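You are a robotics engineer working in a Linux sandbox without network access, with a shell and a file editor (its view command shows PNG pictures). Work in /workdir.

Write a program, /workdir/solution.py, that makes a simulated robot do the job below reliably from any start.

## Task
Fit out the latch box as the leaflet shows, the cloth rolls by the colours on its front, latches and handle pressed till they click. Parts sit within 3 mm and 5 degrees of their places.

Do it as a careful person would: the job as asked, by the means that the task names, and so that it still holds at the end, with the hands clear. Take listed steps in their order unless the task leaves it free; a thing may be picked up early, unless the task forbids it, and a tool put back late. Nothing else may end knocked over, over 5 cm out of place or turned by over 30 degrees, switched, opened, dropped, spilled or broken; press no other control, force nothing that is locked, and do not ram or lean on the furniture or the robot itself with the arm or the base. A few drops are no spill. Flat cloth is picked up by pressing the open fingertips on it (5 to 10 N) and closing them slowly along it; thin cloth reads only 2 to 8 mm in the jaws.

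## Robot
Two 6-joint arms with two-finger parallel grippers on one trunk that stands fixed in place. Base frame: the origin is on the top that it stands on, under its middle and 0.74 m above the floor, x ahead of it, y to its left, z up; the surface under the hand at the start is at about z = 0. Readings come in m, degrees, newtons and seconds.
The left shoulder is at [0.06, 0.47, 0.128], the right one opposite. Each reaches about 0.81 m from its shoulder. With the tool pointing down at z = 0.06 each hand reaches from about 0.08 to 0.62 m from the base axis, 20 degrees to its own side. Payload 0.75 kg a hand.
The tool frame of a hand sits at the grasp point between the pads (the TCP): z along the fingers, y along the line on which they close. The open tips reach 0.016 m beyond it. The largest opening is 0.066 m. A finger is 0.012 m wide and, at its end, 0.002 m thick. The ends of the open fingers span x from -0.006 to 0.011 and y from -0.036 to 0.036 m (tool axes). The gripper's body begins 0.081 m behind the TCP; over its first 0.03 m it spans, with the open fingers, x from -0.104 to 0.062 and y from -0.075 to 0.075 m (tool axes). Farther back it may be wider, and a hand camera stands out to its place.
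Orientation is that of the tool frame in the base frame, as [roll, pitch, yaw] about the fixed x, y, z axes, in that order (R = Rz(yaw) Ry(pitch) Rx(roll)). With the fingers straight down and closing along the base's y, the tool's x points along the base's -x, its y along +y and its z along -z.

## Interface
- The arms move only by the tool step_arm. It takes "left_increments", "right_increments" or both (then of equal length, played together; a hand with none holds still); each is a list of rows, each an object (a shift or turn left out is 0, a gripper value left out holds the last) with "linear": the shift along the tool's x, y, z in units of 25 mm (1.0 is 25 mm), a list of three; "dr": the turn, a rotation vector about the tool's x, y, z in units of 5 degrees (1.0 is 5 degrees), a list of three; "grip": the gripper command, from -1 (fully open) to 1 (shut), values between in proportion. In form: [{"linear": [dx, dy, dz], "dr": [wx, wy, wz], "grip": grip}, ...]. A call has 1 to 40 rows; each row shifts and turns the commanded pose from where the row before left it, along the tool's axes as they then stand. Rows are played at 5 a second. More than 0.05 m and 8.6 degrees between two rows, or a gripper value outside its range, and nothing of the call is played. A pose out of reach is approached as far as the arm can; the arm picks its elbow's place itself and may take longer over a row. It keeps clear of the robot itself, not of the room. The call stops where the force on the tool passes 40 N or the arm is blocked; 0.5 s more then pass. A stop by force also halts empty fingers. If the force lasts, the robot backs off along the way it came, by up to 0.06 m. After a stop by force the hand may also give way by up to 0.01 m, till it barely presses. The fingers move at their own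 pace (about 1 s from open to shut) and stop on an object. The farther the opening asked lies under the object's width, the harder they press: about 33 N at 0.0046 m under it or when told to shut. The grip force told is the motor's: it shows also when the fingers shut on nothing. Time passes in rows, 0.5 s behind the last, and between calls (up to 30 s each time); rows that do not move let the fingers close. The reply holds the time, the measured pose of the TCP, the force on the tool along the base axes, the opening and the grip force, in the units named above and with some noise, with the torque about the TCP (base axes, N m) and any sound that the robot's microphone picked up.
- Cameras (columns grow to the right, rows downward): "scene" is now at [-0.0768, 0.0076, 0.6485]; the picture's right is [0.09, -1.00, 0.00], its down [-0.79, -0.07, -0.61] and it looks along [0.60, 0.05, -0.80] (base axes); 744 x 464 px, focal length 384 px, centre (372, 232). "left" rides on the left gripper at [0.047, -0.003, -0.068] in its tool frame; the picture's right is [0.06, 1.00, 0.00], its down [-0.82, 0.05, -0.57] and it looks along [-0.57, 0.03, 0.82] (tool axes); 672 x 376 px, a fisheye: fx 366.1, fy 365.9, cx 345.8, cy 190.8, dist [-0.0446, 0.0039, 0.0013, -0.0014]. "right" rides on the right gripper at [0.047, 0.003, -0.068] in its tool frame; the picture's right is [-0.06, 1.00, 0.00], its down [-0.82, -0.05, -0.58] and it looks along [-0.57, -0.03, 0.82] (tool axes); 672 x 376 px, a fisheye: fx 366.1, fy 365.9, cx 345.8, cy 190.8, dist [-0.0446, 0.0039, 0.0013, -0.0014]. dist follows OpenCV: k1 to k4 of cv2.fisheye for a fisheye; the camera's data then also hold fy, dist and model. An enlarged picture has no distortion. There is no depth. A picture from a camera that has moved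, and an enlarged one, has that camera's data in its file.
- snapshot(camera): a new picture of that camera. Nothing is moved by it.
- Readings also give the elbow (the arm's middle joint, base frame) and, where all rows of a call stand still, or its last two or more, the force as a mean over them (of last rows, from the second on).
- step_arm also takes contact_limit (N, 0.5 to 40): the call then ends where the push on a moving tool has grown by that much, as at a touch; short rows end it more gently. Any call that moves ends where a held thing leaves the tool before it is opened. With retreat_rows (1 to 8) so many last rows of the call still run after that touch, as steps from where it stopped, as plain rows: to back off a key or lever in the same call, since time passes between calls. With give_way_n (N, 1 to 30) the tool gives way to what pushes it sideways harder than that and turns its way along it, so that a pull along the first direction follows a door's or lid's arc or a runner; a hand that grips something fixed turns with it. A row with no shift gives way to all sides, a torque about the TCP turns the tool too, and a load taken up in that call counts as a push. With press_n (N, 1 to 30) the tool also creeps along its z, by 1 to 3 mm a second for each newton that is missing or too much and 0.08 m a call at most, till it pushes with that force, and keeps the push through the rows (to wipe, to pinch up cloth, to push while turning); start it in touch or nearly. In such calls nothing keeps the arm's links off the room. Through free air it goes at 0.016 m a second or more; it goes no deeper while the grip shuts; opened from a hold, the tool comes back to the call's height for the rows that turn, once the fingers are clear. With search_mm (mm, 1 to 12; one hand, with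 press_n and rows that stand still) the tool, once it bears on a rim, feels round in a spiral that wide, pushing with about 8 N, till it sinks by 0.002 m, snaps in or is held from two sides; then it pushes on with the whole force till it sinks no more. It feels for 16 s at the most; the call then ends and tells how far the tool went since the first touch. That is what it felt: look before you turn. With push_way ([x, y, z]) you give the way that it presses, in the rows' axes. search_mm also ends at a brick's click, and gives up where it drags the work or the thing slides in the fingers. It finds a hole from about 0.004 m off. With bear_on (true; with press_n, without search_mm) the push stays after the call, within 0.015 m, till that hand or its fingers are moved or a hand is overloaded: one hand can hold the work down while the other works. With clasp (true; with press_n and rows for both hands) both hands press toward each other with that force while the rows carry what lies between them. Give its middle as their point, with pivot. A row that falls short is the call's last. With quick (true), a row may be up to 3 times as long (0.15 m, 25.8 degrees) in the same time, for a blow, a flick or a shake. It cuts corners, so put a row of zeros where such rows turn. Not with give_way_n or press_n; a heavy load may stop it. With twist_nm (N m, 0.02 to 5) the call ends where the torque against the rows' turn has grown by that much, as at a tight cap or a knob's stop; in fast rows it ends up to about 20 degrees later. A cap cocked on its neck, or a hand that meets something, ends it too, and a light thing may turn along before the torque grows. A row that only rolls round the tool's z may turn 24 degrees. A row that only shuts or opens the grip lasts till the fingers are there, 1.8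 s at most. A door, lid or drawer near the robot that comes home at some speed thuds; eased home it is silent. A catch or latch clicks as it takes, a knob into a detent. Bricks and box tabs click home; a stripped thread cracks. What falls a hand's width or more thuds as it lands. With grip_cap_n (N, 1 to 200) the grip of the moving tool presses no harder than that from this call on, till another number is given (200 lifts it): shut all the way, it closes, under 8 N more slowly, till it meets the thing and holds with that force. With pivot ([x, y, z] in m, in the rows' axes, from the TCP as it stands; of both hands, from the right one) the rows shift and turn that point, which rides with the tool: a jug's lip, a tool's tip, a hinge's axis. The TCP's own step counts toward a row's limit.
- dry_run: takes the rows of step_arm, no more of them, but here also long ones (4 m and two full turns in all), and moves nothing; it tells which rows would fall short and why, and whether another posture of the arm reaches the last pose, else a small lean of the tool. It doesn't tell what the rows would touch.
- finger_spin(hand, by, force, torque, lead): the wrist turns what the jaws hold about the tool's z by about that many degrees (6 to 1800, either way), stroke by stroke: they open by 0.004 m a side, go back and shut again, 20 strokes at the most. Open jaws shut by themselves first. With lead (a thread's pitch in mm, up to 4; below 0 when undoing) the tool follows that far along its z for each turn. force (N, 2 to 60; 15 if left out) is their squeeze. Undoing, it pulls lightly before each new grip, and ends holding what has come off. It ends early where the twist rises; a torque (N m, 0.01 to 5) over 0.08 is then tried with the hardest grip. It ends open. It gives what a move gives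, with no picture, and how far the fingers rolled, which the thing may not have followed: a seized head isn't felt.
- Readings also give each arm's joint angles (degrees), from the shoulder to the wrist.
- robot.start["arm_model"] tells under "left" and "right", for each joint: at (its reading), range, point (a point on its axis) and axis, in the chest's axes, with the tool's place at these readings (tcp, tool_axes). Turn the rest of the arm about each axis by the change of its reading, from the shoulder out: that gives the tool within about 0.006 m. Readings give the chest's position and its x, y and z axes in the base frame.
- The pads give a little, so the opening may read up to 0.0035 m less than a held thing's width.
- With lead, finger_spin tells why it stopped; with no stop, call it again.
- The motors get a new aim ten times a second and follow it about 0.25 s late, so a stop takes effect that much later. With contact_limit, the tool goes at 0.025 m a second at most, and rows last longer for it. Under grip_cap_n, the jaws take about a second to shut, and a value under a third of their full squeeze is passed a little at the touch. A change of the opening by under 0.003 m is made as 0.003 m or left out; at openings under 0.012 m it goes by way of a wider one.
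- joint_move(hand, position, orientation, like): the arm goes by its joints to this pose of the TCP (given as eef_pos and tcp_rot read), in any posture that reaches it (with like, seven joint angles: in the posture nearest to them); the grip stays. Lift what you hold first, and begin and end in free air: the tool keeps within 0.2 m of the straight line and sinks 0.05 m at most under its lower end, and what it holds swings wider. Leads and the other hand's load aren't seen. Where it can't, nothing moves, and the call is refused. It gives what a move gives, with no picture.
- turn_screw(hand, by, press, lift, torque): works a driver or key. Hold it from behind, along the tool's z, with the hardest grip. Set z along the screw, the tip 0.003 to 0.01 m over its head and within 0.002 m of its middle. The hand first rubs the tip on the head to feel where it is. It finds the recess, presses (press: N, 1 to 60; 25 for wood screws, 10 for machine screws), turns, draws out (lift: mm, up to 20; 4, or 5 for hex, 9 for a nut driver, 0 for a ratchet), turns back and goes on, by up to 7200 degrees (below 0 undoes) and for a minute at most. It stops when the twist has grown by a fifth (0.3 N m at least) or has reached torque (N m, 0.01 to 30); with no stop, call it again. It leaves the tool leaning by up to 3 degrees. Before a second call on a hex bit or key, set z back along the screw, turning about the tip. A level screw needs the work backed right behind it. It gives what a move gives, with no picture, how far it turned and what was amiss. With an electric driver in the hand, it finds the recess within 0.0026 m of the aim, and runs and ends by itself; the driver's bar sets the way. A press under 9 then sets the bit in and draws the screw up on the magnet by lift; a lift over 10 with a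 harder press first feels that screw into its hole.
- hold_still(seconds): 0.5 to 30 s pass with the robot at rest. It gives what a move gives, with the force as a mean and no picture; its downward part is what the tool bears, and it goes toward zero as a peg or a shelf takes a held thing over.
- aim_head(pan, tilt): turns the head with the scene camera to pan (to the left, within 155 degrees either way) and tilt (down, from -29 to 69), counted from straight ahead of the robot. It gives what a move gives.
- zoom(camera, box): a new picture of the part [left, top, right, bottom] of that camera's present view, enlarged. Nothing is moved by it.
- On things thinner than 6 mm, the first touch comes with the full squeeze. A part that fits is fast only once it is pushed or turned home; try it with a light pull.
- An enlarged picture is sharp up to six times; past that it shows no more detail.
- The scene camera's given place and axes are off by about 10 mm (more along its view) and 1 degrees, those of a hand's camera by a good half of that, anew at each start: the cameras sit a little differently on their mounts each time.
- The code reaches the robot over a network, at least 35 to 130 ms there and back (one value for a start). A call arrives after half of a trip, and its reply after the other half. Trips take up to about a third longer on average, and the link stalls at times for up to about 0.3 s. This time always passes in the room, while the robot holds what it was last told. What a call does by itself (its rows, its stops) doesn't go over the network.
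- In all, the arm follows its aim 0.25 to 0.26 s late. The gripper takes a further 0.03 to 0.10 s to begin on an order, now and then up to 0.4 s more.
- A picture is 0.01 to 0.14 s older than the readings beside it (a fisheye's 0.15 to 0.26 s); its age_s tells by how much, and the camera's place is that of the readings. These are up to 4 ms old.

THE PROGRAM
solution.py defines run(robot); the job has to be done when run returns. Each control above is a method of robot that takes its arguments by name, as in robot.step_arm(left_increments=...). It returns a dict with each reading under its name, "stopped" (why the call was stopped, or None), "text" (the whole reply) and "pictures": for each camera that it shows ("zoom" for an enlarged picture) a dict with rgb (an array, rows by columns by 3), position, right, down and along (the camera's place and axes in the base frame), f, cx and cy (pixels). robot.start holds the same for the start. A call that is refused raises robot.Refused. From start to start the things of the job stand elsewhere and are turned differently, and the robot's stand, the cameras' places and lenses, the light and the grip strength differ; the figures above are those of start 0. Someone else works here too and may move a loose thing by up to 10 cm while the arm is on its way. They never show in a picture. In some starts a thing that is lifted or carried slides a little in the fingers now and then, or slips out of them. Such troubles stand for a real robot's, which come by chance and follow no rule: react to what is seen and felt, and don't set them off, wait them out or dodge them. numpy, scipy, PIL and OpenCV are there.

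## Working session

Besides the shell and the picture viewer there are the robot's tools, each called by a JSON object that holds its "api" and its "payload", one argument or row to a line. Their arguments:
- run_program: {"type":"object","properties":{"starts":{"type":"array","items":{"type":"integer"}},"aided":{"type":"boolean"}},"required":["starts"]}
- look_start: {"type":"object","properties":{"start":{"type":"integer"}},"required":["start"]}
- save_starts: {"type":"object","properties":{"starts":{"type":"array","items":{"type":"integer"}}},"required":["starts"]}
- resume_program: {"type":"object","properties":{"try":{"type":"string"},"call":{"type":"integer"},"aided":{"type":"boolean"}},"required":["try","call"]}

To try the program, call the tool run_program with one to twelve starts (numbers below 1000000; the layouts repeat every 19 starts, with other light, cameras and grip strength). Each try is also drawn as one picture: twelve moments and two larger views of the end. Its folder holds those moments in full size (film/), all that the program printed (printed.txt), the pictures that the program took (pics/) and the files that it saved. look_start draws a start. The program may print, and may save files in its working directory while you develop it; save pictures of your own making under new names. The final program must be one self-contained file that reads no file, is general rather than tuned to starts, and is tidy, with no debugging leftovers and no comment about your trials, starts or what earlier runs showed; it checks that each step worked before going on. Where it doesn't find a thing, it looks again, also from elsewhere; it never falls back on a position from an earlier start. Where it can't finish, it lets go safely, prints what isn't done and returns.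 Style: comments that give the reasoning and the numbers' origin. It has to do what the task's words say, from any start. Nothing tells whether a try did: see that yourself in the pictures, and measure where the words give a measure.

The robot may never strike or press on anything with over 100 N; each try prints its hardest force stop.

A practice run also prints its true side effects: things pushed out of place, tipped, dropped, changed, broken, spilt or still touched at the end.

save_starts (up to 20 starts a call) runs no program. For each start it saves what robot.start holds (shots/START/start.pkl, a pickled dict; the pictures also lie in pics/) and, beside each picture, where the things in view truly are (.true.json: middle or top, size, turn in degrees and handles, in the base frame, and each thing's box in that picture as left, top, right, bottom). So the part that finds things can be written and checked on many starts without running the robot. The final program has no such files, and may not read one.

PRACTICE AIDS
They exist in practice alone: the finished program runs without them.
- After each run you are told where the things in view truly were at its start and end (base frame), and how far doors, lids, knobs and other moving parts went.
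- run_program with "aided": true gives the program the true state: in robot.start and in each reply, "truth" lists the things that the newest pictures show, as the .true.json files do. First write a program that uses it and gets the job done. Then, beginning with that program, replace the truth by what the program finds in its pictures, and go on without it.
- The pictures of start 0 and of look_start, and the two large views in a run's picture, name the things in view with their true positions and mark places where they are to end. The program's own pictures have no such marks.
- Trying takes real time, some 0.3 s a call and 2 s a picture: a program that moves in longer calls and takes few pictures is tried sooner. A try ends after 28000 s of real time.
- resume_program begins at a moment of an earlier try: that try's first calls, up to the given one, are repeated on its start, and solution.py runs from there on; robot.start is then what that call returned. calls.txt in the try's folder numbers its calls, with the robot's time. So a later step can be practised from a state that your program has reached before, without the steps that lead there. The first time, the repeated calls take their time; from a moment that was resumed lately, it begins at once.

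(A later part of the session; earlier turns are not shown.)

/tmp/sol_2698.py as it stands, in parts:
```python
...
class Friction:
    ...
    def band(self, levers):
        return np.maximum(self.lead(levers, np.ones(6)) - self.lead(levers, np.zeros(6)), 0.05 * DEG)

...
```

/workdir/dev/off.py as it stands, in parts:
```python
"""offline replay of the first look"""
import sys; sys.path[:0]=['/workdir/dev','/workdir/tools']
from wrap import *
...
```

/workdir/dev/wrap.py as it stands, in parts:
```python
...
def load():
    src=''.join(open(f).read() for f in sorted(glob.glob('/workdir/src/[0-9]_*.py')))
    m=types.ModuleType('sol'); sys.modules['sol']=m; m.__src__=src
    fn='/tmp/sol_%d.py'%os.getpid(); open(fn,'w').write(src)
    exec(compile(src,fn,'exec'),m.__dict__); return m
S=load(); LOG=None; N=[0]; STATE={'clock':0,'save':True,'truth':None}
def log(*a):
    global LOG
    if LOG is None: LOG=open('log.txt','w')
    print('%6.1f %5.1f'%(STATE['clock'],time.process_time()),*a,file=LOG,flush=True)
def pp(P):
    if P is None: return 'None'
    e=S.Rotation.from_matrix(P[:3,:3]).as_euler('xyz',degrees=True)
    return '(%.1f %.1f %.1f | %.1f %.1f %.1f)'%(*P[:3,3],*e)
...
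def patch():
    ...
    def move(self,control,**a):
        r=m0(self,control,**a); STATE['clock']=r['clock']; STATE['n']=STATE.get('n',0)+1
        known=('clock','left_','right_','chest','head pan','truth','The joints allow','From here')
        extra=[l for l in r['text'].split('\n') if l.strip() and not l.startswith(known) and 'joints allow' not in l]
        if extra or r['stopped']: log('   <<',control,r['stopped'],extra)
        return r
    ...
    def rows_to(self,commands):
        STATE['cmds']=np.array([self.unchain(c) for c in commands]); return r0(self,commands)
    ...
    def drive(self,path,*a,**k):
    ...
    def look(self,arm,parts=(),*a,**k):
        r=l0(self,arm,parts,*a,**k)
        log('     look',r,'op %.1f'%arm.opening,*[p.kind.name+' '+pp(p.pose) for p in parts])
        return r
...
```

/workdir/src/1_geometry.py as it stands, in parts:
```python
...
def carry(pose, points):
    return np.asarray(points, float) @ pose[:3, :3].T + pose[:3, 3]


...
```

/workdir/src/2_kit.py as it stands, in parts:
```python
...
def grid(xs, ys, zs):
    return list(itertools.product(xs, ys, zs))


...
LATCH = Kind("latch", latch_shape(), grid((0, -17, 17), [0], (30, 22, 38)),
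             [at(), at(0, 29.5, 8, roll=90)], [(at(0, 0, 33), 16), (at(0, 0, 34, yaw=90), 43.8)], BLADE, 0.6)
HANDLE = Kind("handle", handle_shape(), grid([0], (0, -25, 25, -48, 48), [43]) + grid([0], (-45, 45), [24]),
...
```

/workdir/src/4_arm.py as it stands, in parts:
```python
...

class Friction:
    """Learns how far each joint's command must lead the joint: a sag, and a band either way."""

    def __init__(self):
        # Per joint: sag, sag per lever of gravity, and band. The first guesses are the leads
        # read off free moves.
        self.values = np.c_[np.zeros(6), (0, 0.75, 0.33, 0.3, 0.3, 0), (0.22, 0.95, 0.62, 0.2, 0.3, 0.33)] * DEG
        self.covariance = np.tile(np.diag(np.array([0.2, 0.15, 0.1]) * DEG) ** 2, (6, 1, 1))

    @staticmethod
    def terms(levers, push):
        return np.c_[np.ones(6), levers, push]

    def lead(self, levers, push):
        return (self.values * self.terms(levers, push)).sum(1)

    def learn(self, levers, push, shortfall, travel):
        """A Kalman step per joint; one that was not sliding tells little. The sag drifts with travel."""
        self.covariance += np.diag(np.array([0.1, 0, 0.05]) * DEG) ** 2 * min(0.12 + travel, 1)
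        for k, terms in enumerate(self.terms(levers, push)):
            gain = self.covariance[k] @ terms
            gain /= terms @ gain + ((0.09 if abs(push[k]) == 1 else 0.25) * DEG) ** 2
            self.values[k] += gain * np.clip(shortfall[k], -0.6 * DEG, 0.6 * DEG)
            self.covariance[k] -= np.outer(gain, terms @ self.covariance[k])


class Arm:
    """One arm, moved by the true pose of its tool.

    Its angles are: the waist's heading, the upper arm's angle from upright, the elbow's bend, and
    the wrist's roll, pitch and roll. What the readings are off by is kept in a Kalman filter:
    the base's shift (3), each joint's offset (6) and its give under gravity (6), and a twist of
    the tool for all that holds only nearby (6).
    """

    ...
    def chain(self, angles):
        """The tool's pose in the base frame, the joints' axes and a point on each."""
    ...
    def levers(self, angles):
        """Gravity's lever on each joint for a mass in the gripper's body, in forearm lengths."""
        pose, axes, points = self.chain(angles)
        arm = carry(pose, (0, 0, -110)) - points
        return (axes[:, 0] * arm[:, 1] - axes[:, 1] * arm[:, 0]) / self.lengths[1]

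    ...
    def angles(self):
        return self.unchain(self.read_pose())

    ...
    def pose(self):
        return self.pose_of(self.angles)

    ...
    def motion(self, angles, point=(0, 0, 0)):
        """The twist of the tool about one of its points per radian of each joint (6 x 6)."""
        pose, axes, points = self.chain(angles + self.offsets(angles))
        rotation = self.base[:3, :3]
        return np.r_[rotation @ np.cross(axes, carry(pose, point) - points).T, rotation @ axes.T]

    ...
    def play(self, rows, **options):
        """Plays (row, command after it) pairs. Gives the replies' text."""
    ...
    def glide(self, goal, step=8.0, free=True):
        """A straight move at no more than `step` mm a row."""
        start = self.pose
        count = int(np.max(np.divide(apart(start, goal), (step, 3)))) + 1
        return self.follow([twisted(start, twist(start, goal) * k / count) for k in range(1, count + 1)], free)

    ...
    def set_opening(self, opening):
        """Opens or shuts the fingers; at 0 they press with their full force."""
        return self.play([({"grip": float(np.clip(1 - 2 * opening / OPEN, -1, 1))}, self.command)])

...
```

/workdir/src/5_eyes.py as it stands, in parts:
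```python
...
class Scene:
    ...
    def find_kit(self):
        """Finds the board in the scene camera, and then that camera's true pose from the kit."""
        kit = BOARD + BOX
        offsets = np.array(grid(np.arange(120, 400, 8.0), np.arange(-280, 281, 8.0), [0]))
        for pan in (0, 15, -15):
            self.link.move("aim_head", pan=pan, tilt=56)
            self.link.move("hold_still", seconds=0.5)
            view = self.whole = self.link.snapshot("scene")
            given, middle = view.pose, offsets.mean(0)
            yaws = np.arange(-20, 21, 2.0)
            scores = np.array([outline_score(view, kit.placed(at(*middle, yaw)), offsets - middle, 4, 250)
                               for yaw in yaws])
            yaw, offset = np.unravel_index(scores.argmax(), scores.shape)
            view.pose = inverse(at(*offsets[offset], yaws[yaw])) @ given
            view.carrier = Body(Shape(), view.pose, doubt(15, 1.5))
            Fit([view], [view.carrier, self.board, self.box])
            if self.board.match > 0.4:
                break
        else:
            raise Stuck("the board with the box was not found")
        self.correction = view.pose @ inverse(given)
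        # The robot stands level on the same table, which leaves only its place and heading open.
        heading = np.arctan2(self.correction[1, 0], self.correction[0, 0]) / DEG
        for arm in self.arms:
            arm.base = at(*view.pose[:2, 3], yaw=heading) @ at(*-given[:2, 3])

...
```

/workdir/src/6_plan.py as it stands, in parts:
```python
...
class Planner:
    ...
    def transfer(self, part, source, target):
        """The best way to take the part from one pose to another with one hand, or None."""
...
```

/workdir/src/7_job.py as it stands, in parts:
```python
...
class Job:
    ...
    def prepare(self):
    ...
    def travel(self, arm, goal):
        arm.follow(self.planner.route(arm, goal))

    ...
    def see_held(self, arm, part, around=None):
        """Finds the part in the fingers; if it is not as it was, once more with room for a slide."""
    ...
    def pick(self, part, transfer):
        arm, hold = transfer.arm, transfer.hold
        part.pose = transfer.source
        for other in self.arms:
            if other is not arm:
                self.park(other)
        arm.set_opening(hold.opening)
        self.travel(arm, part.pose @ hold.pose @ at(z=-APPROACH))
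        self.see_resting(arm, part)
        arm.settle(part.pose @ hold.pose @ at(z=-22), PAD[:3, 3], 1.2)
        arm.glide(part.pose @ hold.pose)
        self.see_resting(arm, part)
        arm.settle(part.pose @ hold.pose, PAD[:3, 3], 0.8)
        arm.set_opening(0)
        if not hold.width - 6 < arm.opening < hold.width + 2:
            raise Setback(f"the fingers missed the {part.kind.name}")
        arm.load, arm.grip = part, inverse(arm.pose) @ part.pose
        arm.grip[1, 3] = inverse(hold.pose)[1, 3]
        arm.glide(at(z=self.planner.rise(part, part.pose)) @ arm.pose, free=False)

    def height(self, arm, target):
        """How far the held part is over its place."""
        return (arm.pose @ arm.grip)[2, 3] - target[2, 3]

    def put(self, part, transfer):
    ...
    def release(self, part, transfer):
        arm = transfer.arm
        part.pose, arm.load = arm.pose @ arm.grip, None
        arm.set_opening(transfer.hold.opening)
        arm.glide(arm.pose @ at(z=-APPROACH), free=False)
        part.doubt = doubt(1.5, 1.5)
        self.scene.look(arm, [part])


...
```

View /workdir/start0/pics/000_scene.png

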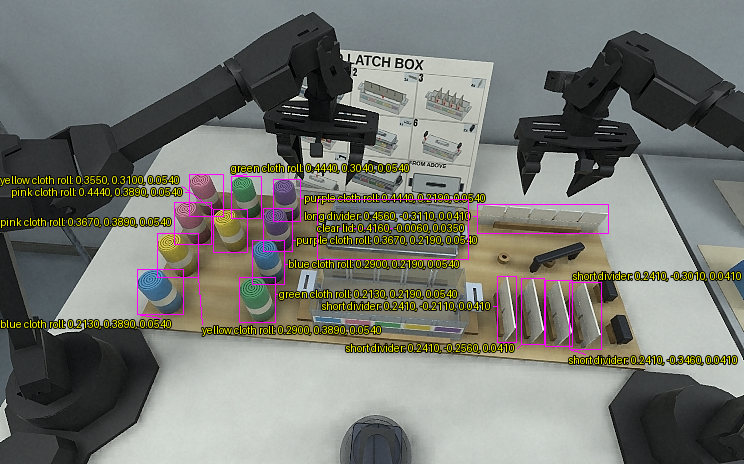

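```bash
cd /workdir; sed -n '/===== cloth roll (25.6 0.0/,/===== cloth roll (-25.6 0.0/p' runs/013_start10/log.txt | cut -c1-220; grep -h -A1 "release/glide" runs/013_start10/log.txt | grep -c . ; grep -h -B1 "=====" runs/013_start10/log.txt | grep look | cut -c20-120
```

```text
 521.9  60.9 ===== cloth roll (25.6 0.0 14.0 | 0.0 0.0 0.0)
 528.9  61.6   run/pick/travel l n=19 to (-36.9 240.3 135.0 | 179.8 23.9 120.0) off [1.33 0.53 0.55 | -0.08 -0.46 0.14] F [ 0.  2. -1.] op 52.9 
 528.9  61.9 fit 080 look 0.3s hand[-0.24 0.20 -0.58 | 0.00 0.10 0.05] box 299/0.81[-0.02 -0.01 0.00 | 0.00 0.00 0.01] board 253/0.81 roll 102/0.90[0.07 0.06 -0.09 | -0.00 0.02 -0.00]
 528.9  61.9      look True op 52.9 cloth roll (-28.0 225.4 9.9 | 0.2 0.0 -60.0)
 531.1  62.0   pick/settle/glide l n=3 to (-33.3 234.0 118.3 | 179.8 24.0 119.9) off [0.45 0.42 -0.39 | 0.09 0.21 0.36] F [ 1. -5.  1.] op 52.9 
 532.9  62.0   run/pick/glide l n=3 to (-28.7 226.3 98.2 | 179.8 24.0 119.9) off [0.07 0.05 0.35 | -0.15 -0.05 -0.11] F [ 3. -5.  2.] op 52.9 
 532.9  62.4 fit 081 look 0.4s hand[0.06 0.11 -0.35 | 0.03 0.01 -0.00] box 282/0.80[-0.04 0.01 0.00 | 0.00 0.00 0.02] board 163/0.75 roll 151/0.89[-0.10 -0.04 0.02 | 0.02 0.05 -0.00]
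 532.9  62.4      look True op 52.9 cloth roll (-28.1 225.4 9.9 | 0.1 0.0 -60.0)
 536.9  62.4   run/pick/glide l n=4 to (-28.6 226.4 126.3 | 179.8 24.1 119.8) off [-1.18 1.85 -2.43 | 0.28 0.15 -0.03] F [-2.  2. -6.] op 41.4 load (-29.2 227.7 35.6 | 0.1 0.3 -60.0)
 542.4  62.7   run/put/travel l n=20 to (25.0 1.4 180.7 | 180.0 24.2 134.9) off [-0.01 0.40 1.57 | -0.03 -0.07 0.03] F [-2.  8. -4.] op 41.4 load (26.1 0.8 94.0 | 0.1 -0.1 -45.0)
 542.4  63.4 fit 082 look 0.6s hand[-0.37 0.03 0.34 | -0.02 -0.06 -0.02] box 1163/0.91[0.16 -0.02 0.00 | 0.00 0.00 -0.01] board 545/0.80 roll 255/0.91[-0.44 -0.42 0.55 | -0.39 0.03 -0.01]
 542.4  63.5      look True op 41.4 cloth roll (25.7 0.4 94.6 | -0.2 -0.4 -45.0)
 544.9  63.5   put/settle/glide l n=2 to (25.0 1.4 174.0 | 179.6 24.0 134.7) off [-0.83 -0.65 0.20 | -0.02 0.07 -0.19] F [ 2. -3.  0.] op 41.4 load (25.0 -0.1 86.2 | -0.1 0.0 -45.2)
 544.9  64.1 fit 083 look 0.5s hand[0.17 0.08 -0.11 | 0.00 0.00 0.02] box 1146/0.90[0.01 0.00 0.00 | 0.00 0.00 -0.00] board 512/0.82 roll 256/0.89[0.06 0.25 -0.02 | 0.12 0.08 0.05]
 544.9  64.1      look True op 41.4 cloth roll (25.0 0.2 86.1 | -0.0 0.2 -45.1)
 548.2  64.2   run/put/nudge l n=6 to (25.4 0.1 165.0 | 179.3 23.1 134.5) off [-0.92 0.54 2.45 | -0.03 0.03 -0.03] F [-2.  4. -1.] op 41.4 load (24.7 1.3 79.4 | 0.3 1.0 -45.1)
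 548.2  64.7 fit 084 look 0.4s hand[-0.07 -0.05 -0.01 | -0.03 -0.03 0.01] box 1150/0.90[0.01 -0.01 0.00 | 0.00 0.00 0.00] board 481/0.85 roll 255/0.86[-0.09 -0.00 -0.04 | 0.05 0.03 0.07]
 548.2  64.7      look True op 41.4 cloth roll (24.6 1.3 79.4 | 0.3 1.0 -45.0)
 551.1  64.8   run/put/glide l n=5 to (24.9 1.4 151.4 | 179.7 24.2 134.7) off [0.14 -0.57 -5.95 | 0.41 0.08 -0.21] F [  6. -20.   2.] op 41.4 load (25.9 0.7 57.4 | 0.2 0.4 -45.2)
 553.3  64.8   run/put/glide l n=5 to (24.9 1.4 129.4 | 179.7 24.2 134.7) off [-0.26 -0.29 0.76 | -0.06 0.02 -0.23] F [ 1. -1.  1.] op 41.4 load (25.6 0.2 42.2 | -0.1 -0.0 -45.2)
 555.5  64.8   run/put/glide l n=5 to (24.9 1.4 114.2 | 179.7 24.2 134.7) off [0.32 -0.83 2.19 | -0.06 -0.11 -0.32] F [ 1. -3.  2.] op 41.4 load (26.4 -0.3 28.3 | 0.0 -0.1 -45.3)
 557.5  64.8   run/put/glide l n=4 to (24.9 1.4 100.5 | 179.7 24.2 134.7) off [0.97 0.23 1.69 | 0.01 -0.29 -0.08] F [  4. -10.   4.] op 41.4 load (27.3 0.8 14.2 | 0.2 -0.2 -45.1)
 557.5  65.4 fit 085 look 0.5s hand[0.02 0.07 -0.03 | -0.08 -0.08 0.05] box 1133/0.86[0.06 -0.01 0.00 | 0.00 0.00 0.00] board 347/0.76 roll 145/0.77[0.01 0.02 -0.13 | 0.01 0.07 0.07]
 557.5  65.4      look True op 41.4 cloth roll (27.3 0.9 14.1 | 0.2 -0.1 -45.0)
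 561.8  65.4   run/release/glide l n=5 to (14.0 13.3 138.5 | 179.4 24.5 134.4) off [0.87 0.11 -6.13 | 0.50 0.26 0.16] F [ 2. -6. -2.] op 53.3 
 561.8  65.8 fit 086 look 0.3s hand[-0.12 -0.07 0.29 | -0.02 0.06 -0.01] box 299/0.92[-0.18 -0.03 0.00 | 0.00 0.00 0.05] board 241/0.81 roll 88/0.72[-0.41 0.13 -1.31 | -0.01 0.28 -0.02]
 561.8  65.8      look True op 53.3 cloth roll (26.9 1.0 12.7 | -0.0 0.1 -45.0)
 561.8  65.8 ===== cloth roll (-25.6 0.0 14.0 | 0.0 0.0 0.0)
47
ook True op 12.9 long divider (0.8 0.1 14.0 | 0.1 -0.6 0.0)
ook True op 12.9 short divider (1.1 77.7 15.9 | 0.4 0.5 -0.1)
ook True op 12.9 short divider (1.0 25.5 13.7 | -0.4 -0.3 -0.1)
ook True op 12.9 short divider (0.7 -24.3 14.1 | -0.1 0.1 -0.2)
ook True op 12.9 short divider (0.7 -75.5 14.0 | -0.0 -0.0 0.0)
ook True op 52.9 cloth roll (27.5 -102.6 14.2 | 0.1 -0.3 -74.9)
ook True op 53.3 cloth roll (-25.9 -102.2 14.4 | 0.1 -0.1 -60.5)
ook True op 53.3 cloth roll (26.4 -52.4 13.1 | 0.2 0.1 -45.0)
ook True op 52.9 cloth roll (-23.9 -51.0 14.1 | -0.1 -0.3 -45.1)
ook True op 53.3 cloth roll (26.9 1.0 12.7 | -0.0 0.1 -45.0)
ook True op 53.3 cloth roll (-23.6 1.0 14.2 | -0.0 -0.3 -44.6)
ook True op 52.9 cloth roll (26.1 51.4 12.1 | -0.3 0.5 -45.1)
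ook True op 53.3 cloth roll (-23.1 50.3 13.3 | 0.1 0.0 -134.8)
ook True op 53.6 cloth roll (25.6 102.6 13.8 | -0.2 -0.3 -60.1)
ook True op 53.3 cloth roll (-24.9 103.2 14.1 | 0.4 -0.1 -44.9)
```

```bash
cd /workdir; python - <<'E'
s=open('src/4_arm.py').read()
old=s[s.index('class Friction:'):s.index('class Arm:')]
new='''class Friction:
    """Learns how far each joint's command must lead the joint: a sag, and a band either way."""

    def __init__(self):
        # Per joint, in degrees: the sag, its growth with gravity's lever, and the same two for
        # the band. The first guesses are leads read off free moves.
        self.values = np.array([(0, 0.25, 0, 0, 0, 0), (0, 1.05, 0.38, 0.3, 0.3, 0),
                                (0.18, 0.37, 0.3, 0.2, 0.25, 0.28), (0, 0.5, 0.3, 0, 0, 0)]).T * DEG
        self.covariance = np.tile(np.diag(np.array([0.2, 0.15, 0.1, 0.06]) * DEG) ** 2, (6, 1, 1))

    @staticmethod
    def terms(levers, push):
        return np.c_[np.ones(6), levers, push, push * np.abs(levers)]

    def lead(self, levers, push):
        return (self.values * self.terms(levers, push)).sum(1)

    def learn(self, levers, push, shortfall, travel):
        """A Kalman step per joint; one that was not sliding tells little. The sag drifts with travel."""
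        self.covariance += np.diag(np.array([0.1, 0, 0.04, 0]) * DEG) ** 2 * min(0.12 + travel, 1)
        for k, terms in enumerate(self.terms(levers, push)):
            gain = self.covariance[k] @ terms
            gain /= terms @ gain + ((0.11 if abs(push[k]) == 1 else 0.3) * DEG) ** 2
            self.values[k] += gain * np.clip(shortfall[k], -0.6 * DEG, 0.6 * DEG)
            self.covariance[k] -= np.outer(gain, terms @ self.covariance[k])


'''
s=s.replace(old,new)
open('src/4_arm.py','w').write(s)
s=open('src/7_job.py').read()
s=s.replace("@ arm.pose, free=False)\n\n    def height","@ arm.pose)\n\n    def height").replace("arm.glide(arm.pose @ at(z=-APPROACH), free=False)","arm.glide(arm.pose @ at(z=-APPROACH))")
open('src/7_job.py','w').write(s)
s=open('src/2_kit.py').read()
s=s.replace("[(at(0, 0, 33), 16), (at(0, 0, 34, yaw=90), 43.8)]","[(at(0, 0, 34, yaw=90), 43.8)]")
open('src/2_kit.py','w').write(s)
E
cat > solution.py <<'E'
import sys; sys.path.insert(0,'/workdir/dev')
from wrap import *
def run(robot):
    patch(); job=S.Job(robot); job.prepare(); sc=job.scene; at=S.at
    P=lambda k:[p for p in sc.parts if p.kind is k and p.pose is not None]
    jobs=[(P(S.LID)[0],at(0,0,74)),(P(S.LATCH)[0],at(0,-143.1,69.1)),(P(S.HANDLE)[0],at(0,0,111.8))]
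    try:
      for p,g in jobs:
        log('=====',p.kind.name,pp(g))
        T=job.planner.transfer(p,p.pose,sc.box.pose@g); arm=T.arm
        job.pick(p,T); job.put(p,T)
        if p.kind is not S.LID:
            for F in (3,6,9,12,16,20,25):
                t=arm.drive([arm.angles]*4,free=False,force=F)
                log('force',F,'height %.2f'%job.height(arm,T.target),'bend',np.degrees(arm.angles[2]))
                if 'click' in t: break
            job.see_held(arm,p,S.carry(T.target,S.grid((-40,40),(-60,60),(-30,60))))
        job.release(p,T); p.fitted=True
    except Exception: log(traceback.format_exc()); print(traceback.format_exc())
E
```

```text
(no output)
```

{"api": "run_program", "payload": {
  "starts": [0,5]
}}

```text
start 0: the program ran to its end; ended at 185 s after 100 calls; force stops 1, the hardest at 40 N; side effects: cb latch0 is still touched; picture: runs/014_start0/film.png
truly, at the start (base frame, m): long divider middle [0.456, -0.311, 0.041], turned -90.0 degrees; short divider middle [0.241, -0.211, 0.041], turned -90.0 degrees; short divider middle [0.241, -0.256, 0.041], turned -90.0 degrees; short divider middle [0.241, -0.301, 0.041], turned -90.0 degrees; short divider middle [0.241, -0.346, 0.041], turned -90.0 degrees; blue cloth roll middle [0.29, 0.219, 0.054], turned -90.0 degrees; blue cloth roll middle [0.213, 0.389, 0.054], turned -90.0 degrees; pink cloth roll middle [0.444, 0.389, 0.054], turned -90.0 degrees; pink cloth roll middle [0.367, 0.389, 0.054], turned -90.0 degrees; green cloth roll middle [0.213, 0.219, 0.054], turned -90.0 degrees; green cloth roll middle [0.444, 0.304, 0.054], turned -90.0 degrees; yellow cloth roll middle [0.355, 0.31, 0.054], turned 11.0 degrees; yellow cloth roll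 middle [0.29, 0.389, 0.054], turned -90.0 degrees; purple cloth roll middle [0.444, 0.219, 0.054], turned -90.0 degrees; purple cloth roll middle [0.367, 0.219, 0.054], turned -90.0 degrees; clear lid middle [0.416, -0.006, 0.035], turned -90.0 degrees
truly, at the end (base frame, m): long divider middle [0.456, -0.311, 0.041], turned -90.0 degrees; short divider middle [0.241, -0.211, 0.041], turned -90.0 degrees; short divider middle [0.241, -0.256, 0.041], turned -90.0 degrees; short divider middle [0.241, -0.301, 0.041], turned -90.0 degrees; short divider middle [0.241, -0.346, 0.041], turned -90.0 degrees; blue cloth roll middle [0.29, 0.219, 0.054], turned -90.0 degrees; blue cloth roll middle [0.213, 0.389, 0.054], turned -90.0 degrees; pink cloth roll middle [0.444, 0.389, 0.054], turned -90.0 degrees; pink cloth roll middle [0.367, 0.389, 0.054], turned -90.0 degrees; green cloth roll middle [0.213, 0.219, 0.054], turned -90.0 degrees; green cloth roll middle [0.444, 0.304, 0.054], turned -90.0 degrees; yellow cloth roll middle [0.355, 0.31, 0.054], turned 11.0 degrees; yellow cloth roll middle [0.29, 0.389, 0.054], turned -90.0 degrees; purple cloth roll middle [0.444, 0.219, 0.054], turned -90.0 degrees; purple cloth roll middle [0.367, 0.219, 0.054], turned -90.0 degrees; clear lid middle [0.241, -0.005, 0.099], turned -90.0 degrees
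Traceback (most recent call last):
  File "solution.py", line 14, in run
    t=arm.drive([arm.angles]*4,free=False,force=F)
  File "/workdir/dev/wrap.py", line 66, in drive
    try: return a0(self,path,*a,**k)
                ~~^^^^^^^^^^^^^^^^^^
  File "/tmp/sol_3249.py", line 914, in drive
    text = self.play(self.rows_to(commands))
  File "/tmp/sol_3249.py", line 895, in play
    raise Setback(reply["stopped"] or "a pose was out of reach")
sol.Setback: stopped in row 6 (right hand): the force on the tool passed its limit at 40 N (the readings are from after the stop); the commanded pose is now the measured one

start 5: the program ran to its end; ended at 79 s after 38 calls; force stops 0; side effects: none; picture: runs/014_start5/film.png
truly, at the start (base frame, m): long divider middle [0.456, -0.261, 0.041], turned -90.0 degrees; short divider middle [0.241, -0.161, 0.041], turned -90.0 degrees; short divider middle [0.241, -0.206, 0.041], turned -90.0 degrees; short divider middle [0.241, -0.251, 0.041], turned -90.0 degrees; short divider middle [0.241, -0.296, 0.041], turned -90.0 degrees; blue cloth roll middle [0.29, 0.269, 0.054], turned -90.0 degrees; blue cloth roll middle [0.213, 0.439, 0.054], turned -90.0 degrees; pink cloth roll middle [0.444, 0.439, 0.054], turned -90.0 degrees; pink cloth roll middle [0.367, 0.439, 0.054], turned -90.0 degrees; green cloth roll middle [0.213, 0.269, 0.054], turned -90.0 degrees; green cloth roll middle [0.444, 0.354, 0.054], turned -90.0 degrees; yellow cloth roll middle [0.337, 0.351, 0.054], turned -135.0 degrees; yellow cloth roll middle [0.29, 0.439, 0.054], turned -90.0 degrees; purple cloth roll middle [0.444, 0.269, 0.054], turned -90.0 degrees; purple cloth roll middle [0.367, 0.269, 0.054], turned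 -90.0 degrees; clear lid middle [0.416, 0.044, 0.035], turned -90.0 degrees
truly, at the end (base frame, m): long divider middle [0.456, -0.261, 0.041], turned -90.0 degrees; short divider middle [0.241, -0.161, 0.041], turned -90.0 degrees; short divider middle [0.241, -0.206, 0.041], turned -90.0 degrees; short divider middle [0.241, -0.251, 0.041], turned -90.0 degrees; short divider middle [0.241, -0.296, 0.041], turned -90.0 degrees; blue cloth roll middle [0.29, 0.269, 0.054], turned -90.0 degrees; blue cloth roll middle [0.213, 0.439, 0.054], turned -90.0 degrees; pink cloth roll middle [0.444, 0.439, 0.054], turned -90.0 degrees; pink cloth roll middle [0.367, 0.439, 0.054], turned -90.0 degrees; green cloth roll middle [0.213, 0.269, 0.054], turned -90.0 degrees; green cloth roll middle [0.444, 0.354, 0.054], turned -90.0 degrees; yellow cloth roll middle [0.337, 0.351, 0.054], turned -135.0 degrees; yellow cloth roll middle [0.29, 0.439, 0.054], turned -90.0 degrees; purple cloth roll middle [0.444, 0.269, 0.054], turned -90.0 degrees; purple cloth roll middle [0.367, 0.269, 0.054], turned -90.0 degrees; clear lid middle [0.365, -0.001, 0.035], turned -92.0 degrees
Traceback (most recent call last):
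  File "solution.py", line 11, in run
    job.pick(p,T); job.put(p,T)
    ~~~~~~~~^^^^^
  File "/tmp/sol_3253.py", line 1421, in pick
    self.see_resting(arm, part)
    ~~~~~~~~~~~~~~~~^^^^^^^^^^^
  File "/tmp/sol_3253.py", line 1397, in see_resting
    raise Setback(f"the {part.kind.name} is no longer where it was")
sol.Setback: the lid is no longer where it was
```

```bash
cd /workdir; sed -n '/===== latch/,$p' runs/014_start0/log.txt | cut -c1-230 | head -50; sed -n '/===== lid/,$p' runs/014_start5/log.txt | cut -c1-230 | head -5
```

```text
 125.6  16.1 ===== latch (0.0 -143.1 69.1 | 0.0 0.0 0.0)
 136.1  16.3   pick/park/travel l n=40 to (-8.6 545.2 278.1 | 180.0 0.1 -158.6) off [1.05 0.87 1.16 | 0.13 -0.05 0.20] F [-1. -1. -4.] op 34.4 
 145.5  16.5   run/pick/travel r n=28 to (-20.3 -407.8 91.4 | -180.0 12.0 -90.0) off [-0.67 0.28 -0.13 | 0.06 0.12 0.07] F [-1. -2.  1.] op 53.9 
 145.5  16.8 fit 024 look 0.3s hand[0.68 -0.11 -0.96 | -0.25 0.18 0.12] box 106/0.72[0.00 0.01 0.00 | 0.00 0.00 0.00] board 314/0.79 handle 8/0.38 latch 67/1.00[0.04 -0.14 -0.07 | 0.03 -0.00 -0.03]
 145.5  16.8      look True op 53.9 latch (-20.2 -400.1 9.9 | 0.0 -0.0 -0.0)
 147.8  16.8   pick/settle/glide r n=3 to (-20.3 -404.2 73.8 | -180.0 12.1 -90.0) off [-0.62 0.27 -0.69 | -0.17 0.12 0.10] F [ 1. -2. -4.] op 53.9 
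 149.6  16.8   run/pick/glide r n=3 to (-20.3 -399.6 52.3 | -180.0 12.1 -90.0) off [-0.14 0.34 0.17 | 0.09 0.03 0.07] F [-0. -1. -1.] op 53.9 
 149.6  17.2 fit 025 look 0.3s hand[-0.16 0.20 0.17 | -0.05 0.02 -0.03] box[0.00 0.00 0.00 | 0.00 0.00 0.00] board 318/0.75 latch 96/1.00[-0.12 0.13 -0.08 | 0.02 -0.01 -0.06]
 149.6  17.2      look True op 53.9 latch (-20.4 -400.0 9.8 | 0.0 -0.0 -0.1)
 153.7  17.2   run/pick/glide r n=4 to (-20.6 -399.2 80.7 | 180.0 12.0 -89.9) off [-0.26 -0.32 -0.03 | -0.09 -0.09 -0.09] F [-5. -2. -3.] op 42.8 load (-20.9 -400.4 37.8 | -0.0 -0.1 -0.2)
 159.2  17.3   run/put/travel r n=21 to (-0.3 -142.2 139.6 | 180.0 12.1 -89.8) off [-0.51 0.28 1.03 | 0.08 -0.04 0.04] F [-0.  1. -0.] op 42.8 load (-0.8 -142.6 97.8 | 0.2 -0.1 -0.0)
 159.2  17.9 fit 026 look 0.5s hand[0.30 -0.87 -0.20 | -0.09 0.16 0.06] box 1377/0.57[0.01 0.04 0.00 | 0.00 0.00 0.03] board 613/0.64 roll 26/0.46 roll 2/0.00 latch 190/0.85[0.23 -0.11 -0.31 | 1.31 0.35 0.19]
 159.2  17.9      look True op 42.8 latch (-0.6 -142.8 97.5 | 1.5 0.3 0.2)
 161.5  17.9   put/settle/glide r n=1 to (-0.4 -141.8 133.7 | -179.8 10.6 -89.9) off [0.31 -0.04 -0.30 | -0.02 -0.02 -0.24] F [-2. -2. -4.] op 42.8 load (0.0 -142.9 90.4 | -0.0 -0.0 -0.3)
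 161.5  18.5 fit 027 look 0.5s hand[0.14 0.25 0.17 | 0.02 -0.01 0.04] box 1448/0.57[-0.02 -0.01 0.00 | 0.00 0.00 0.01] board 598/0.63 roll 31/0.52 latch 172/0.85[0.18 -0.10 0.26 | -0.45 -0.09 -0.03]
 161.5  18.5      look True op 42.8 latch (0.2 -143.0 90.7 | -0.5 -0.1 -0.3)
 163.9  18.6   put/settle/nudge r n=2 to (-0.4 -141.4 132.6 | -179.9 10.4 -90.1) off [0.12 0.13 0.79 | 0.13 0.02 -0.15] F [-2. -1. -2.] op 42.8 load (-0.2 -142.7 90.5 | -0.4 -0.0 -0.4)
 165.6  18.6   put/settle/nudge r n=2 to (-0.4 -141.5 132.6 | -180.0 10.5 -90.3) off [-0.16 0.16 -0.33 | -0.09 0.04 0.02] F [-2. -4. -5.] op 42.8 load (-0.5 -142.8 89.4 | -0.6 0.1 -0.4)
 167.8  18.6   run/put/nudge r n=5 to (0.0 -141.2 124.6 | 179.4 9.4 -90.4) off [-0.34 0.04 -0.05 | 0.02 0.02 0.15] F [-0. -0. -3.] op 42.8 load (-0.7 -143.4 81.7 | -1.6 0.7 -0.3)
 167.8  19.1 fit 028 look 0.5s hand[0.18 0.15 0.03 | -0.02 0.03 0.02] box 1446/0.59[0.10 -0.01 0.00 | 0.00 0.00 -0.02] board 587/0.63 long 9/0.44 roll 7/0.57 roll 18/0.50 latch 143/0.85[0.13 -0.36 -0.03 | -0.96 0.01 0.05]
 167.8  19.2      look True op 42.8 latch (-0.6 -143.8 81.6 | -2.6 0.7 -0.3)
 170.7  19.2   run/put/glide r n=4 to (-0.4 -142.1 110.6 | -179.9 12.0 -89.9) off [-0.04 0.61 2.57 | 0.26 -0.18 -0.16] F [2. 3. 4.] op 42.8 load (-0.2 -142.1 70.2 | 0.3 -0.2 -0.2)
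 172.1  19.2   run/put/glide r n=1 to (-0.4 -142.1 110.6 | -180.0 12.0 -89.9) off [-0.00 0.62 2.57 | 0.38 -0.12 0.04] F [-3. -5. -0.] op 42.8 load (-0.2 -142.0 70.2 | 0.4 -0.1 -0.0)
 172.1  19.8 fit 029 look 0.6s hand[0.25 -0.08 0.17 | -0.01 0.06 0.02] box 1460/0.62[0.00 0.17 0.00 | 0.00 0.00 -0.04] board 536/0.61 long 3/0.33 roll 11/0.55 roll 19/0.42 roll 1/0.00 roll 27/0.52 latch 144/0.87[0.65 0.23 -0.90 | 
 172.1  19.8      look True op 42.8 latch (0.5 -141.8 69.3 | -0.8 -0.1 -0.1)
 175.0  19.9   _run_code/<module>/run r n=4 to (-0.1 -141.5 113.3 | -179.9 12.3 -89.8) off [0.10 -0.00 0.00 | 0.00 -0.00 0.00] F [-0. -0.  3.] op 42.8 load (0.6 -141.8 69.3 | -0.8 -0.1 -0.1)
 175.0  19.9 force 3 height 0.16 bend 101.91957678336615
 177.1  19.9   _run_code/<module>/run r n=4 to (-0.0 -141.5 113.3 | -179.9 12.3 -89.8) off [0.00 -0.01 -0.20 | 0.09 -0.10 -0.02] F [ 4.  6. 14.] op 42.8 load (0.6 -141.7 69.1 | -0.7 -0.2 -0.2)
 177.1  19.9 force 6 height -0.05 bend 102.05144855496087
 179.1  19.9    << step_arm None ['heard: snap']
 179.1  19.9   _run_code/<module>/run r n=4 to (-0.0 -141.5 113.1 | -179.8 12.4 -89.8) off [-0.28 -0.09 -0.80 | 0.01 0.19 -0.06] F [ 5.  5. 12.] op 42.8 load (0.2 -141.8 68.2 | -0.7 -0.1 -0.2)
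 179.1  19.9 force 9 height -0.85 bend 102.1274131953438
 181.2  19.9   _run_code/<module>/run r n=4 to (-0.3 -141.6 112.3 | -180.0 12.4 -89.9) off [0.00 -0.10 -0.20 | -0.00 -0.00 -0.00] F [ 6.  8. 23.] op 42.8 load (0.2 -141.9 68.0 | -0.7 -0.1 -0.2)
 181.2  19.9 force 12 height -1.06 bend 102.16833627945111
 183.2  19.9   _run_code/<module>/run r n=4 to (-0.4 -141.7 112.1 | -180.0 12.4 -89.9) off [-0.09 -0.00 -0.10 | 0.10 -0.00 -0.10] F [ 9. 10. 31.] op 42.8 load (0.1 -141.9 67.9 | -0.6 -0.1 -0.3)
 183.2  19.9 force 16 height -1.16 bend 102.26986810607403
 185.0  19.9    << step_arm stopped in row 6 (right hand): the force on the tool passed its limit at 40 N (the readings are from after the stop); the commanded pose is now the measured one ['stops so far: 1, the hardest at 40 N', 
 185.0  19.9   _run_code/<module>/run r n=4 to (-0.5 -141.7 112.0 | -180.0 12.5 -90.0) off [-0.08 0.19 0.01 | 0.20 -0.01 -0.00] F [0. 1. 1.] op 42.8 load (-0.0 -141.5 68.0 | -0.4 -0.1 -0.3)
 185.0  19.9 Traceback (most recent call last):
  File "solution.py", line 14, in run
    t=arm.drive([arm.angles]*4,free=False,force=F)
  File "/workdir/dev/wrap.py", line 66, in drive
    try: return a0(self,path,*a,**k)
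                ~~^^^^^^^^^^^^^^^^^^
  File "/tmp/sol_3249.py", line 914, in drive
    text = self.play(self.rows_to(commands))
  File "/tmp/sol_3249.py", line 895, in play
    raise Setback(reply["stopped"] or "a pose was out of reach")
sol.Setback: stopped in row 6 (right hand): the force on the tool passed its limit at 40 N (the readings are from after the stop); the commanded pose is now the measured one

  67.8  11.4 ===== lid (0.0 0.0 74.0 | 0.0 0.0 0.0)
  78.7  11.6   run/pick/travel l n=38 to (175.2 7.8 104.8 | -179.9 12.0 90.0) off [-0.47 -2.18 0.90 | -0.15 -0.01 0.05] F [  9. -10.   3.] op 34.0 
  78.7  12.0 fit 017 look 0.4s hand[-0.31 -0.68 0.26 | -0.05 0.09 -0.08] box 240/0.76[-0.03 0.05 0.00 | 0.00 0.00 0.01] board 290/0.82 long 100/0.45 lid 400/0.10[1.20 -0.36 -0.00 | -0.02 -0.05 -0.89]
  78.7  12.0      look True op 34.0 lid (176.2 -0.4 9.9 | 0.0 -0.1 179.1)
  78.7  12.0 Traceback (most recent call last):
```

```bash
cd /workdir; cat > solution.py <<'E'
import sys; sys.path.insert(0,'/workdir/dev')
from wrap import *
def run(robot):
    patch(); job=S.Job(robot); job.prepare(); sc=job.scene; at=S.at; arm=job.arms[0]; D=np.degrees; R=[]
    arm.set_opening(0); tip=np.array([2.2,0,16])
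    for x,y,lean in ((-120,-120,0),(-120,-60,20),(100,-180,10)):
        z=10 if x>-75 else 0
        head=D(np.arctan2(y-(arm.base@np.r_[arm.shoulder,1])[1],x-(arm.base@np.r_[arm.shoulder,1])[0]))
        G=at(x,y,z,yaw=head)@S.DOWN@at(pitch=-lean)@at(*-tip)
        job.travel(arm,at(z=15)@G); sc.look(arm); arm.glide(at(z=-2)@G,step=4,free=False)
        q=arm.angles; base=arm.friction.lead(arm.levers(q),np.zeros(6))-6*arm.motion(q,tip)[2]/1000/150
        for j,d in [(0,0),(1,.6),(1,0),(1,-.6),(1,0),(2,.4),(2,0),(2,-.4),(2,0),(4,.6),(4,0),(4,-.6),(4,0),(0,.6),(0,-.6),(0,0)]:
            c=q+base+np.eye(6)[j]*np.radians(d)
            try: arm.play(arm.rows_to([arm.chain(c)[0]]*2))
            except S.Setback as e: log(e); continue
            r=job.link.move('hold_still',seconds=1.0)
            J=arm.motion(arm.angles); J[:3]/=1000; w=np.r_[r['right_force'],r['right_moment']]
            Rb=arm.base[:3,:3]; w=np.r_[Rb@w[:3],Rb@w[3:]]
            log('T',j,d,'e',D(c-arm.angles),'F',w,'tau',J.T@w); R.append((c,arm.angles,w,J))
        arm.glide(at(z=25)@G,free=False)
    pickle.dump(R,open('k.pkl','wb'))
E
```

```text
(no output)
```

{"api": "run_program", "payload": {
  "starts": [2]
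}}

```text
start 2: the program ran to its end; ended at 223 s after 144 calls; force stops 0; side effects: none; picture: runs/015_start2/film.png
truly, at the start (base frame, m): long divider middle [0.456, -0.311, 0.041], turned -90.0 degrees; short divider middle [0.241, -0.211, 0.041], turned -90.0 degrees; short divider middle [0.241, -0.256, 0.041], turned -90.0 degrees; short divider middle [0.241, -0.301, 0.041], turned -90.0 degrees; short divider middle [0.241, -0.346, 0.041], turned -90.0 degrees; blue cloth roll middle [0.261, 0.225, 0.054], turned -96.0 degrees; blue cloth roll middle [0.213, 0.389, 0.054], turned -90.0 degrees; pink cloth roll middle [0.444, 0.389, 0.054], turned -90.0 degrees; pink cloth roll middle [0.367, 0.389, 0.054], turned -90.0 degrees; green cloth roll middle [0.213, 0.219, 0.054], turned -90.0 degrees; green cloth roll middle [0.444, 0.304, 0.054], turned -90.0 degrees; yellow cloth roll middle [0.367, 0.304, 0.054], turned -90.0 degrees; yellow cloth roll middle [0.29, 0.389, 0.054], turned -90.0 degrees; purple cloth roll middle [0.444, 0.219, 0.054], turned -90.0 degrees; purple cloth roll middle [0.367, 0.219, 0.054], turned -90.0 degrees; clear lid middle [0.416, -0.006, 0.035], turned -90.0 degrees
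truly, at the end (base frame, m): long divider middle [0.456, -0.311, 0.041], turned -90.0 degrees; short divider middle [0.241, -0.211, 0.041], turned -90.0 degrees; short divider middle [0.241, -0.256, 0.041], turned -90.0 degrees; short divider middle [0.241, -0.301, 0.041], turned -90.0 degrees; short divider middle [0.241, -0.346, 0.041], turned -90.0 degrees; blue cloth roll middle [0.261, 0.225, 0.054], turned -96.0 degrees; blue cloth roll middle [0.213, 0.389, 0.054], turned -90.0 degrees; pink cloth roll middle [0.444, 0.389, 0.054], turned -90.0 degrees; pink cloth roll middle [0.367, 0.389, 0.054], turned -90.0 degrees; green cloth roll middle [0.213, 0.219, 0.054], turned -90.0 degrees; green cloth roll middle [0.444, 0.304, 0.054], turned -90.0 degrees; yellow cloth roll middle [0.367, 0.304, 0.054], turned -90.0 degrees; yellow cloth roll middle [0.29, 0.389, 0.054], turned -90.0 degrees; purple cloth roll middle [0.444, 0.219, 0.054], turned -90.0 degrees; purple cloth roll middle [0.367, 0.219, 0.054], turned -90.0 degrees; clear lid middle [0.416, -0.006, 0.035], turned -90.0 degrees
```

```bash
cd /workdir; grep " T " runs/015_start2/log.txt | cut -c14-200 | head -32; python - <<'E'
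import pickle,numpy as np
np.set_printoptions(precision=2,suppress=True,linewidth=200)
R=pickle.load(open('/workdir/runs/015_start2/k.pkl','rb'))
for g in range(3):
    r=R[16*g:16*g+16]; E=np.array([c-q for c,q,w,J in r]); T=np.array([J.T@w for c,q,w,J in r])
    print([round(-np.polyfit(E[:,j],T[:,j],1)[0]) for j in (0,1,2,4)],[round(np.corrcoef(E[:,j],T[:,j])[0,1],2) for j in (0,1,2,4)])
E
```

```text
T 0 0 e [ 0.13 -0.11  0.23 -0.    0.22  0.15] F [ 2.36  9.46  8.9  -0.53  0.11 -0.03] tau [-0.27 -3.69 -5.33 -0.07 -1.41  0.03]
T 1 0.6 e [ 0.05  0.49  0.23  0.13  0.21 -0.01] F [ 0.66  3.49 12.1  -0.01  0.09 -0.07] tau [-0.09 -4.64 -4.15  0.1  -0.69  0.07]
T 1 0 e [ 0.19 -0.11  0.23 -0.14  0.22  0.39] F [ 0.31  0.69  5.1   0.35  0.03 -0.03] tau [-0.1  -2.22 -1.8   0.07 -0.49  0.03]
T 1 -0.6 e [ 0.17 -0.69  0.2  -0.14  0.23  0.38] F [ 0.93  7.49  2.5  -0.24 -0.04  0.01] tau [ 0.14 -1.5  -3.31 -0.   -1.28 -0.01]
T 1 0 e [ 0.19 -0.08  0.18 -0.14  0.24  0.4 ] F [ 0.99  4.98  6.5  -0.2   0.05 -0.02] tau [-0.06 -2.66 -3.29  0.02 -0.81  0.02]
T 2 0.4 e [ 0.18 -0.08  0.58 -0.14  0.24  0.38] F [ 2.08 10.27  8.7  -0.43  0.13  0.  ] tau [-0.1  -3.8  -5.67  0.01 -1.65  0.  ]
T 2 0 e [ 0.19 -0.08  0.18 -0.14  0.24  0.4 ] F [ 0.1  -0.2   7.7   0.27 -0.   -0.04] tau [-0.09 -2.96 -1.96  0.04 -0.23  0.04]
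T 2 -0.4 e [ 0.19 -0.08 -0.22 -0.14  0.24  0.4 ] F [-0.9  -6.09  4.6   0.43 -0.05 -0.01] tau [-0.07 -1.36  0.93  0.    0.79  0.01]
T 2 0 e [ 0.19 -0.03  0.1  -0.13  0.37  0.39] F [ 2.98 10.65 11.9  -0.62  0.12 -0.07] tau [-0.46 -4.8  -6.44 -0.1  -1.58  0.07]
T 4 0.6 e [ 0.07 -0.07  0.2   0.11  0.5   0.11] F [ 1.35  2.78  3.9   0.43  0.02 -0.09] tau [-0.39 -2.12 -2.48  0.   -1.01  0.09]
T 4 0 e [ 0.06 -0.01  0.1   0.11  0.04  0.11] F [ 2.9   5.55 11.2  -0.51  0.14 -0.05] tau [-0.72 -4.08 -4.39 -0.22 -0.67  0.05]
T 4 -0.6 e [ 0.08 -0.01  0.1   0.11 -0.56  0.12] F [ 1.79 -0.33 14.4  -0.62  0.13 -0.05] tau [-0.69 -4.42 -2.66 -0.23  0.64  0.05]
T 4 0 e [ 0.06 -0.01  0.1   0.11  0.04  0.11] F [ 1.4   0.08 10.4  -0.29  0.09 -0.05] tau [-0.53 -3.38 -2.21 -0.14  0.24  0.05]
T 0 0.6 e [ 0.47  0.02  0.05  0.52  0.14 -0.15] F [ 5.36  3.51 12.   -0.48  0.12 -0.08] tau [-1.72 -4.21 -3.98 -0.65 -0.38  0.08]
T 0 -0.6 e [-0.34  0.05  0.01 -0.27  0.19  0.26] F [-1.77  1.93 10.1  -0.27  0.01  0.09] tau [ 0.82 -3.46 -2.67  0.24 -0.05 -0.09]
T 0 0 e [ 0.21  0.04  0.02 -0.14  0.18  0.12] F [ 2.1   5.66 12.6  -0.55  0.16 -0.07] tau [-0.45 -4.52 -4.66 -0.06 -0.62  0.07]
T 0 0 e [ 0.1  -0.01  0.44 -0.39  0.29  0.2 ] F [ 1.3   5.78  8.6  -0.4   0.11 -0.09] tau [-0.27 -3.74 -4.38  0.03 -1.28  0.1 ]
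T 1 0.6 e [ 0.04  0.62  0.36 -0.09  0.42 -0.13] F [ 1.48  4.38 16.8  -0.59  0.13 -0.09] tau [-0.42 -6.73 -6.02 -0.02 -1.4   0.09]
T 1 0 e [ 0.05  0.02  0.39 -0.21  0.29  0.07] F [-0.09  0.4   7.3   0.02  0.04 -0.06] tau [ 0.   -3.02 -2.27  0.07 -0.59  0.07]
T 1 -0.6 e [ 0.05 -0.55  0.31 -0.18  0.44  0.05] F [ 0.87  9.79  5.6  -0.41  0.03  0.02] tau [ 0.26 -2.95 -5.05 -0.02 -1.82 -0.03]
T 1 0 e [ 0.06  0.05  0.32 -0.19  0.44  0.08] F [ 0.08  4.5  10.5  -0.51  0.13 -0.06] tau [ 0.18 -4.24 -4.26  0.1  -1.04  0.07]
T 2 0.4 e [-0.02  0.12  0.54  0.16  0.73 -0.32] F [ 2.93 13.65 10.8  -0.44  0.13 -0.08] tau [-0.44 -5.47 -8.13 -0.04 -2.9   0.09]
T 2 0 e [-0.02  0.13  0.15  0.14  0.61 -0.31] F [-0.11 -0.5   4.2   0.58 -0.06  0.02] tau [ 0.03 -2.23 -1.59 -0.   -0.78 -0.  ]
T 2 -0.4 e [-0.    0.1  -0.17  0.1   0.46 -0.25] F [-1.07 -3.98  5.3   0.47  0.   -0.02] tau [ 0.17 -2.17 -0.39  0.1  -0.07  0.05]
T 2 0 e [-0.02  0.13  0.15  0.14  0.61 -0.31] F [-0.27  1.5   5.7   0.46  0.06 -0.07] tau [ 0.13 -2.92 -2.66  0.17 -1.12  0.12]
T 4 0.6 e [-0.08  0.17  0.18  0.43  0.92 -0.43] F [-0.3   0.11  5.2   0.62  0.01 -0.05] tau [ 0.08 -2.73 -2.13  0.12 -0.98  0.09]
T 4 0 e [ 0.17  0.19  0.15 -0.61  0.38  0.65] F [-0.13  3.8  13.3  -0.56  0.04  0.05] tau [ 0.33 -5.24 -4.74 -0.03 -1.06 -0.07]
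T 4 -0.6 e [ 0.19  0.22  0.08 -0.6  -0.08  0.65] F [-0.78  1.31 17.2  -0.74  0.08  0.01] tau [ 0.4  -6.36 -4.68  0.04 -0.67 -0.02]
T 4 0 e [ 0.23  0.27 -0.03 -0.84  0.69  0.91] F [ 0.58  4.89 11.2  -0.47  0.13 -0.07] tau [-0.01 -4.6  -4.68  0.08 -1.22  0.08]
T 0 0.6 e [ 0.73  0.25 -0.01 -0.47  0.67  0.67] F [ 3.5  -0.16  5.7   0.52 -0.05 -0.09] tau [-1.5  -2.87 -2.3  -0.24 -0.96  0.1 ]
T 0 -0.6 e [-0.52  0.23  0.05 -0.2   0.52  0.09] F [-2.73  4.05  6.4   0.19 -0.02  0.13] tau [ 1.47 -3.18 -3.45  0.19 -1.33 -0.12]
T 0 0 e [ 0.05  0.23  0.05 -0.1   0.51 -0.12] F [-1.37  1.72  6.7   0.35 -0.01 -0.03] tau [ 0.62 -3.23 -2.87  0.18 -1.1   0.05]
[134, 180, 333, 105] [np.float64(-0.71), np.float64(-0.62), np.float64(-0.53), np.float64(-0.56)]
[114, 157, 354, 48] [np.float64(-0.8), np.float64(-0.44), np.float64(-0.63), np.float64(-0.31)]
[119, 210, 353, 120] [np.float64(-0.73), np.float64(-0.53), np.float64(-0.33), np.float64(-0.56)]
```

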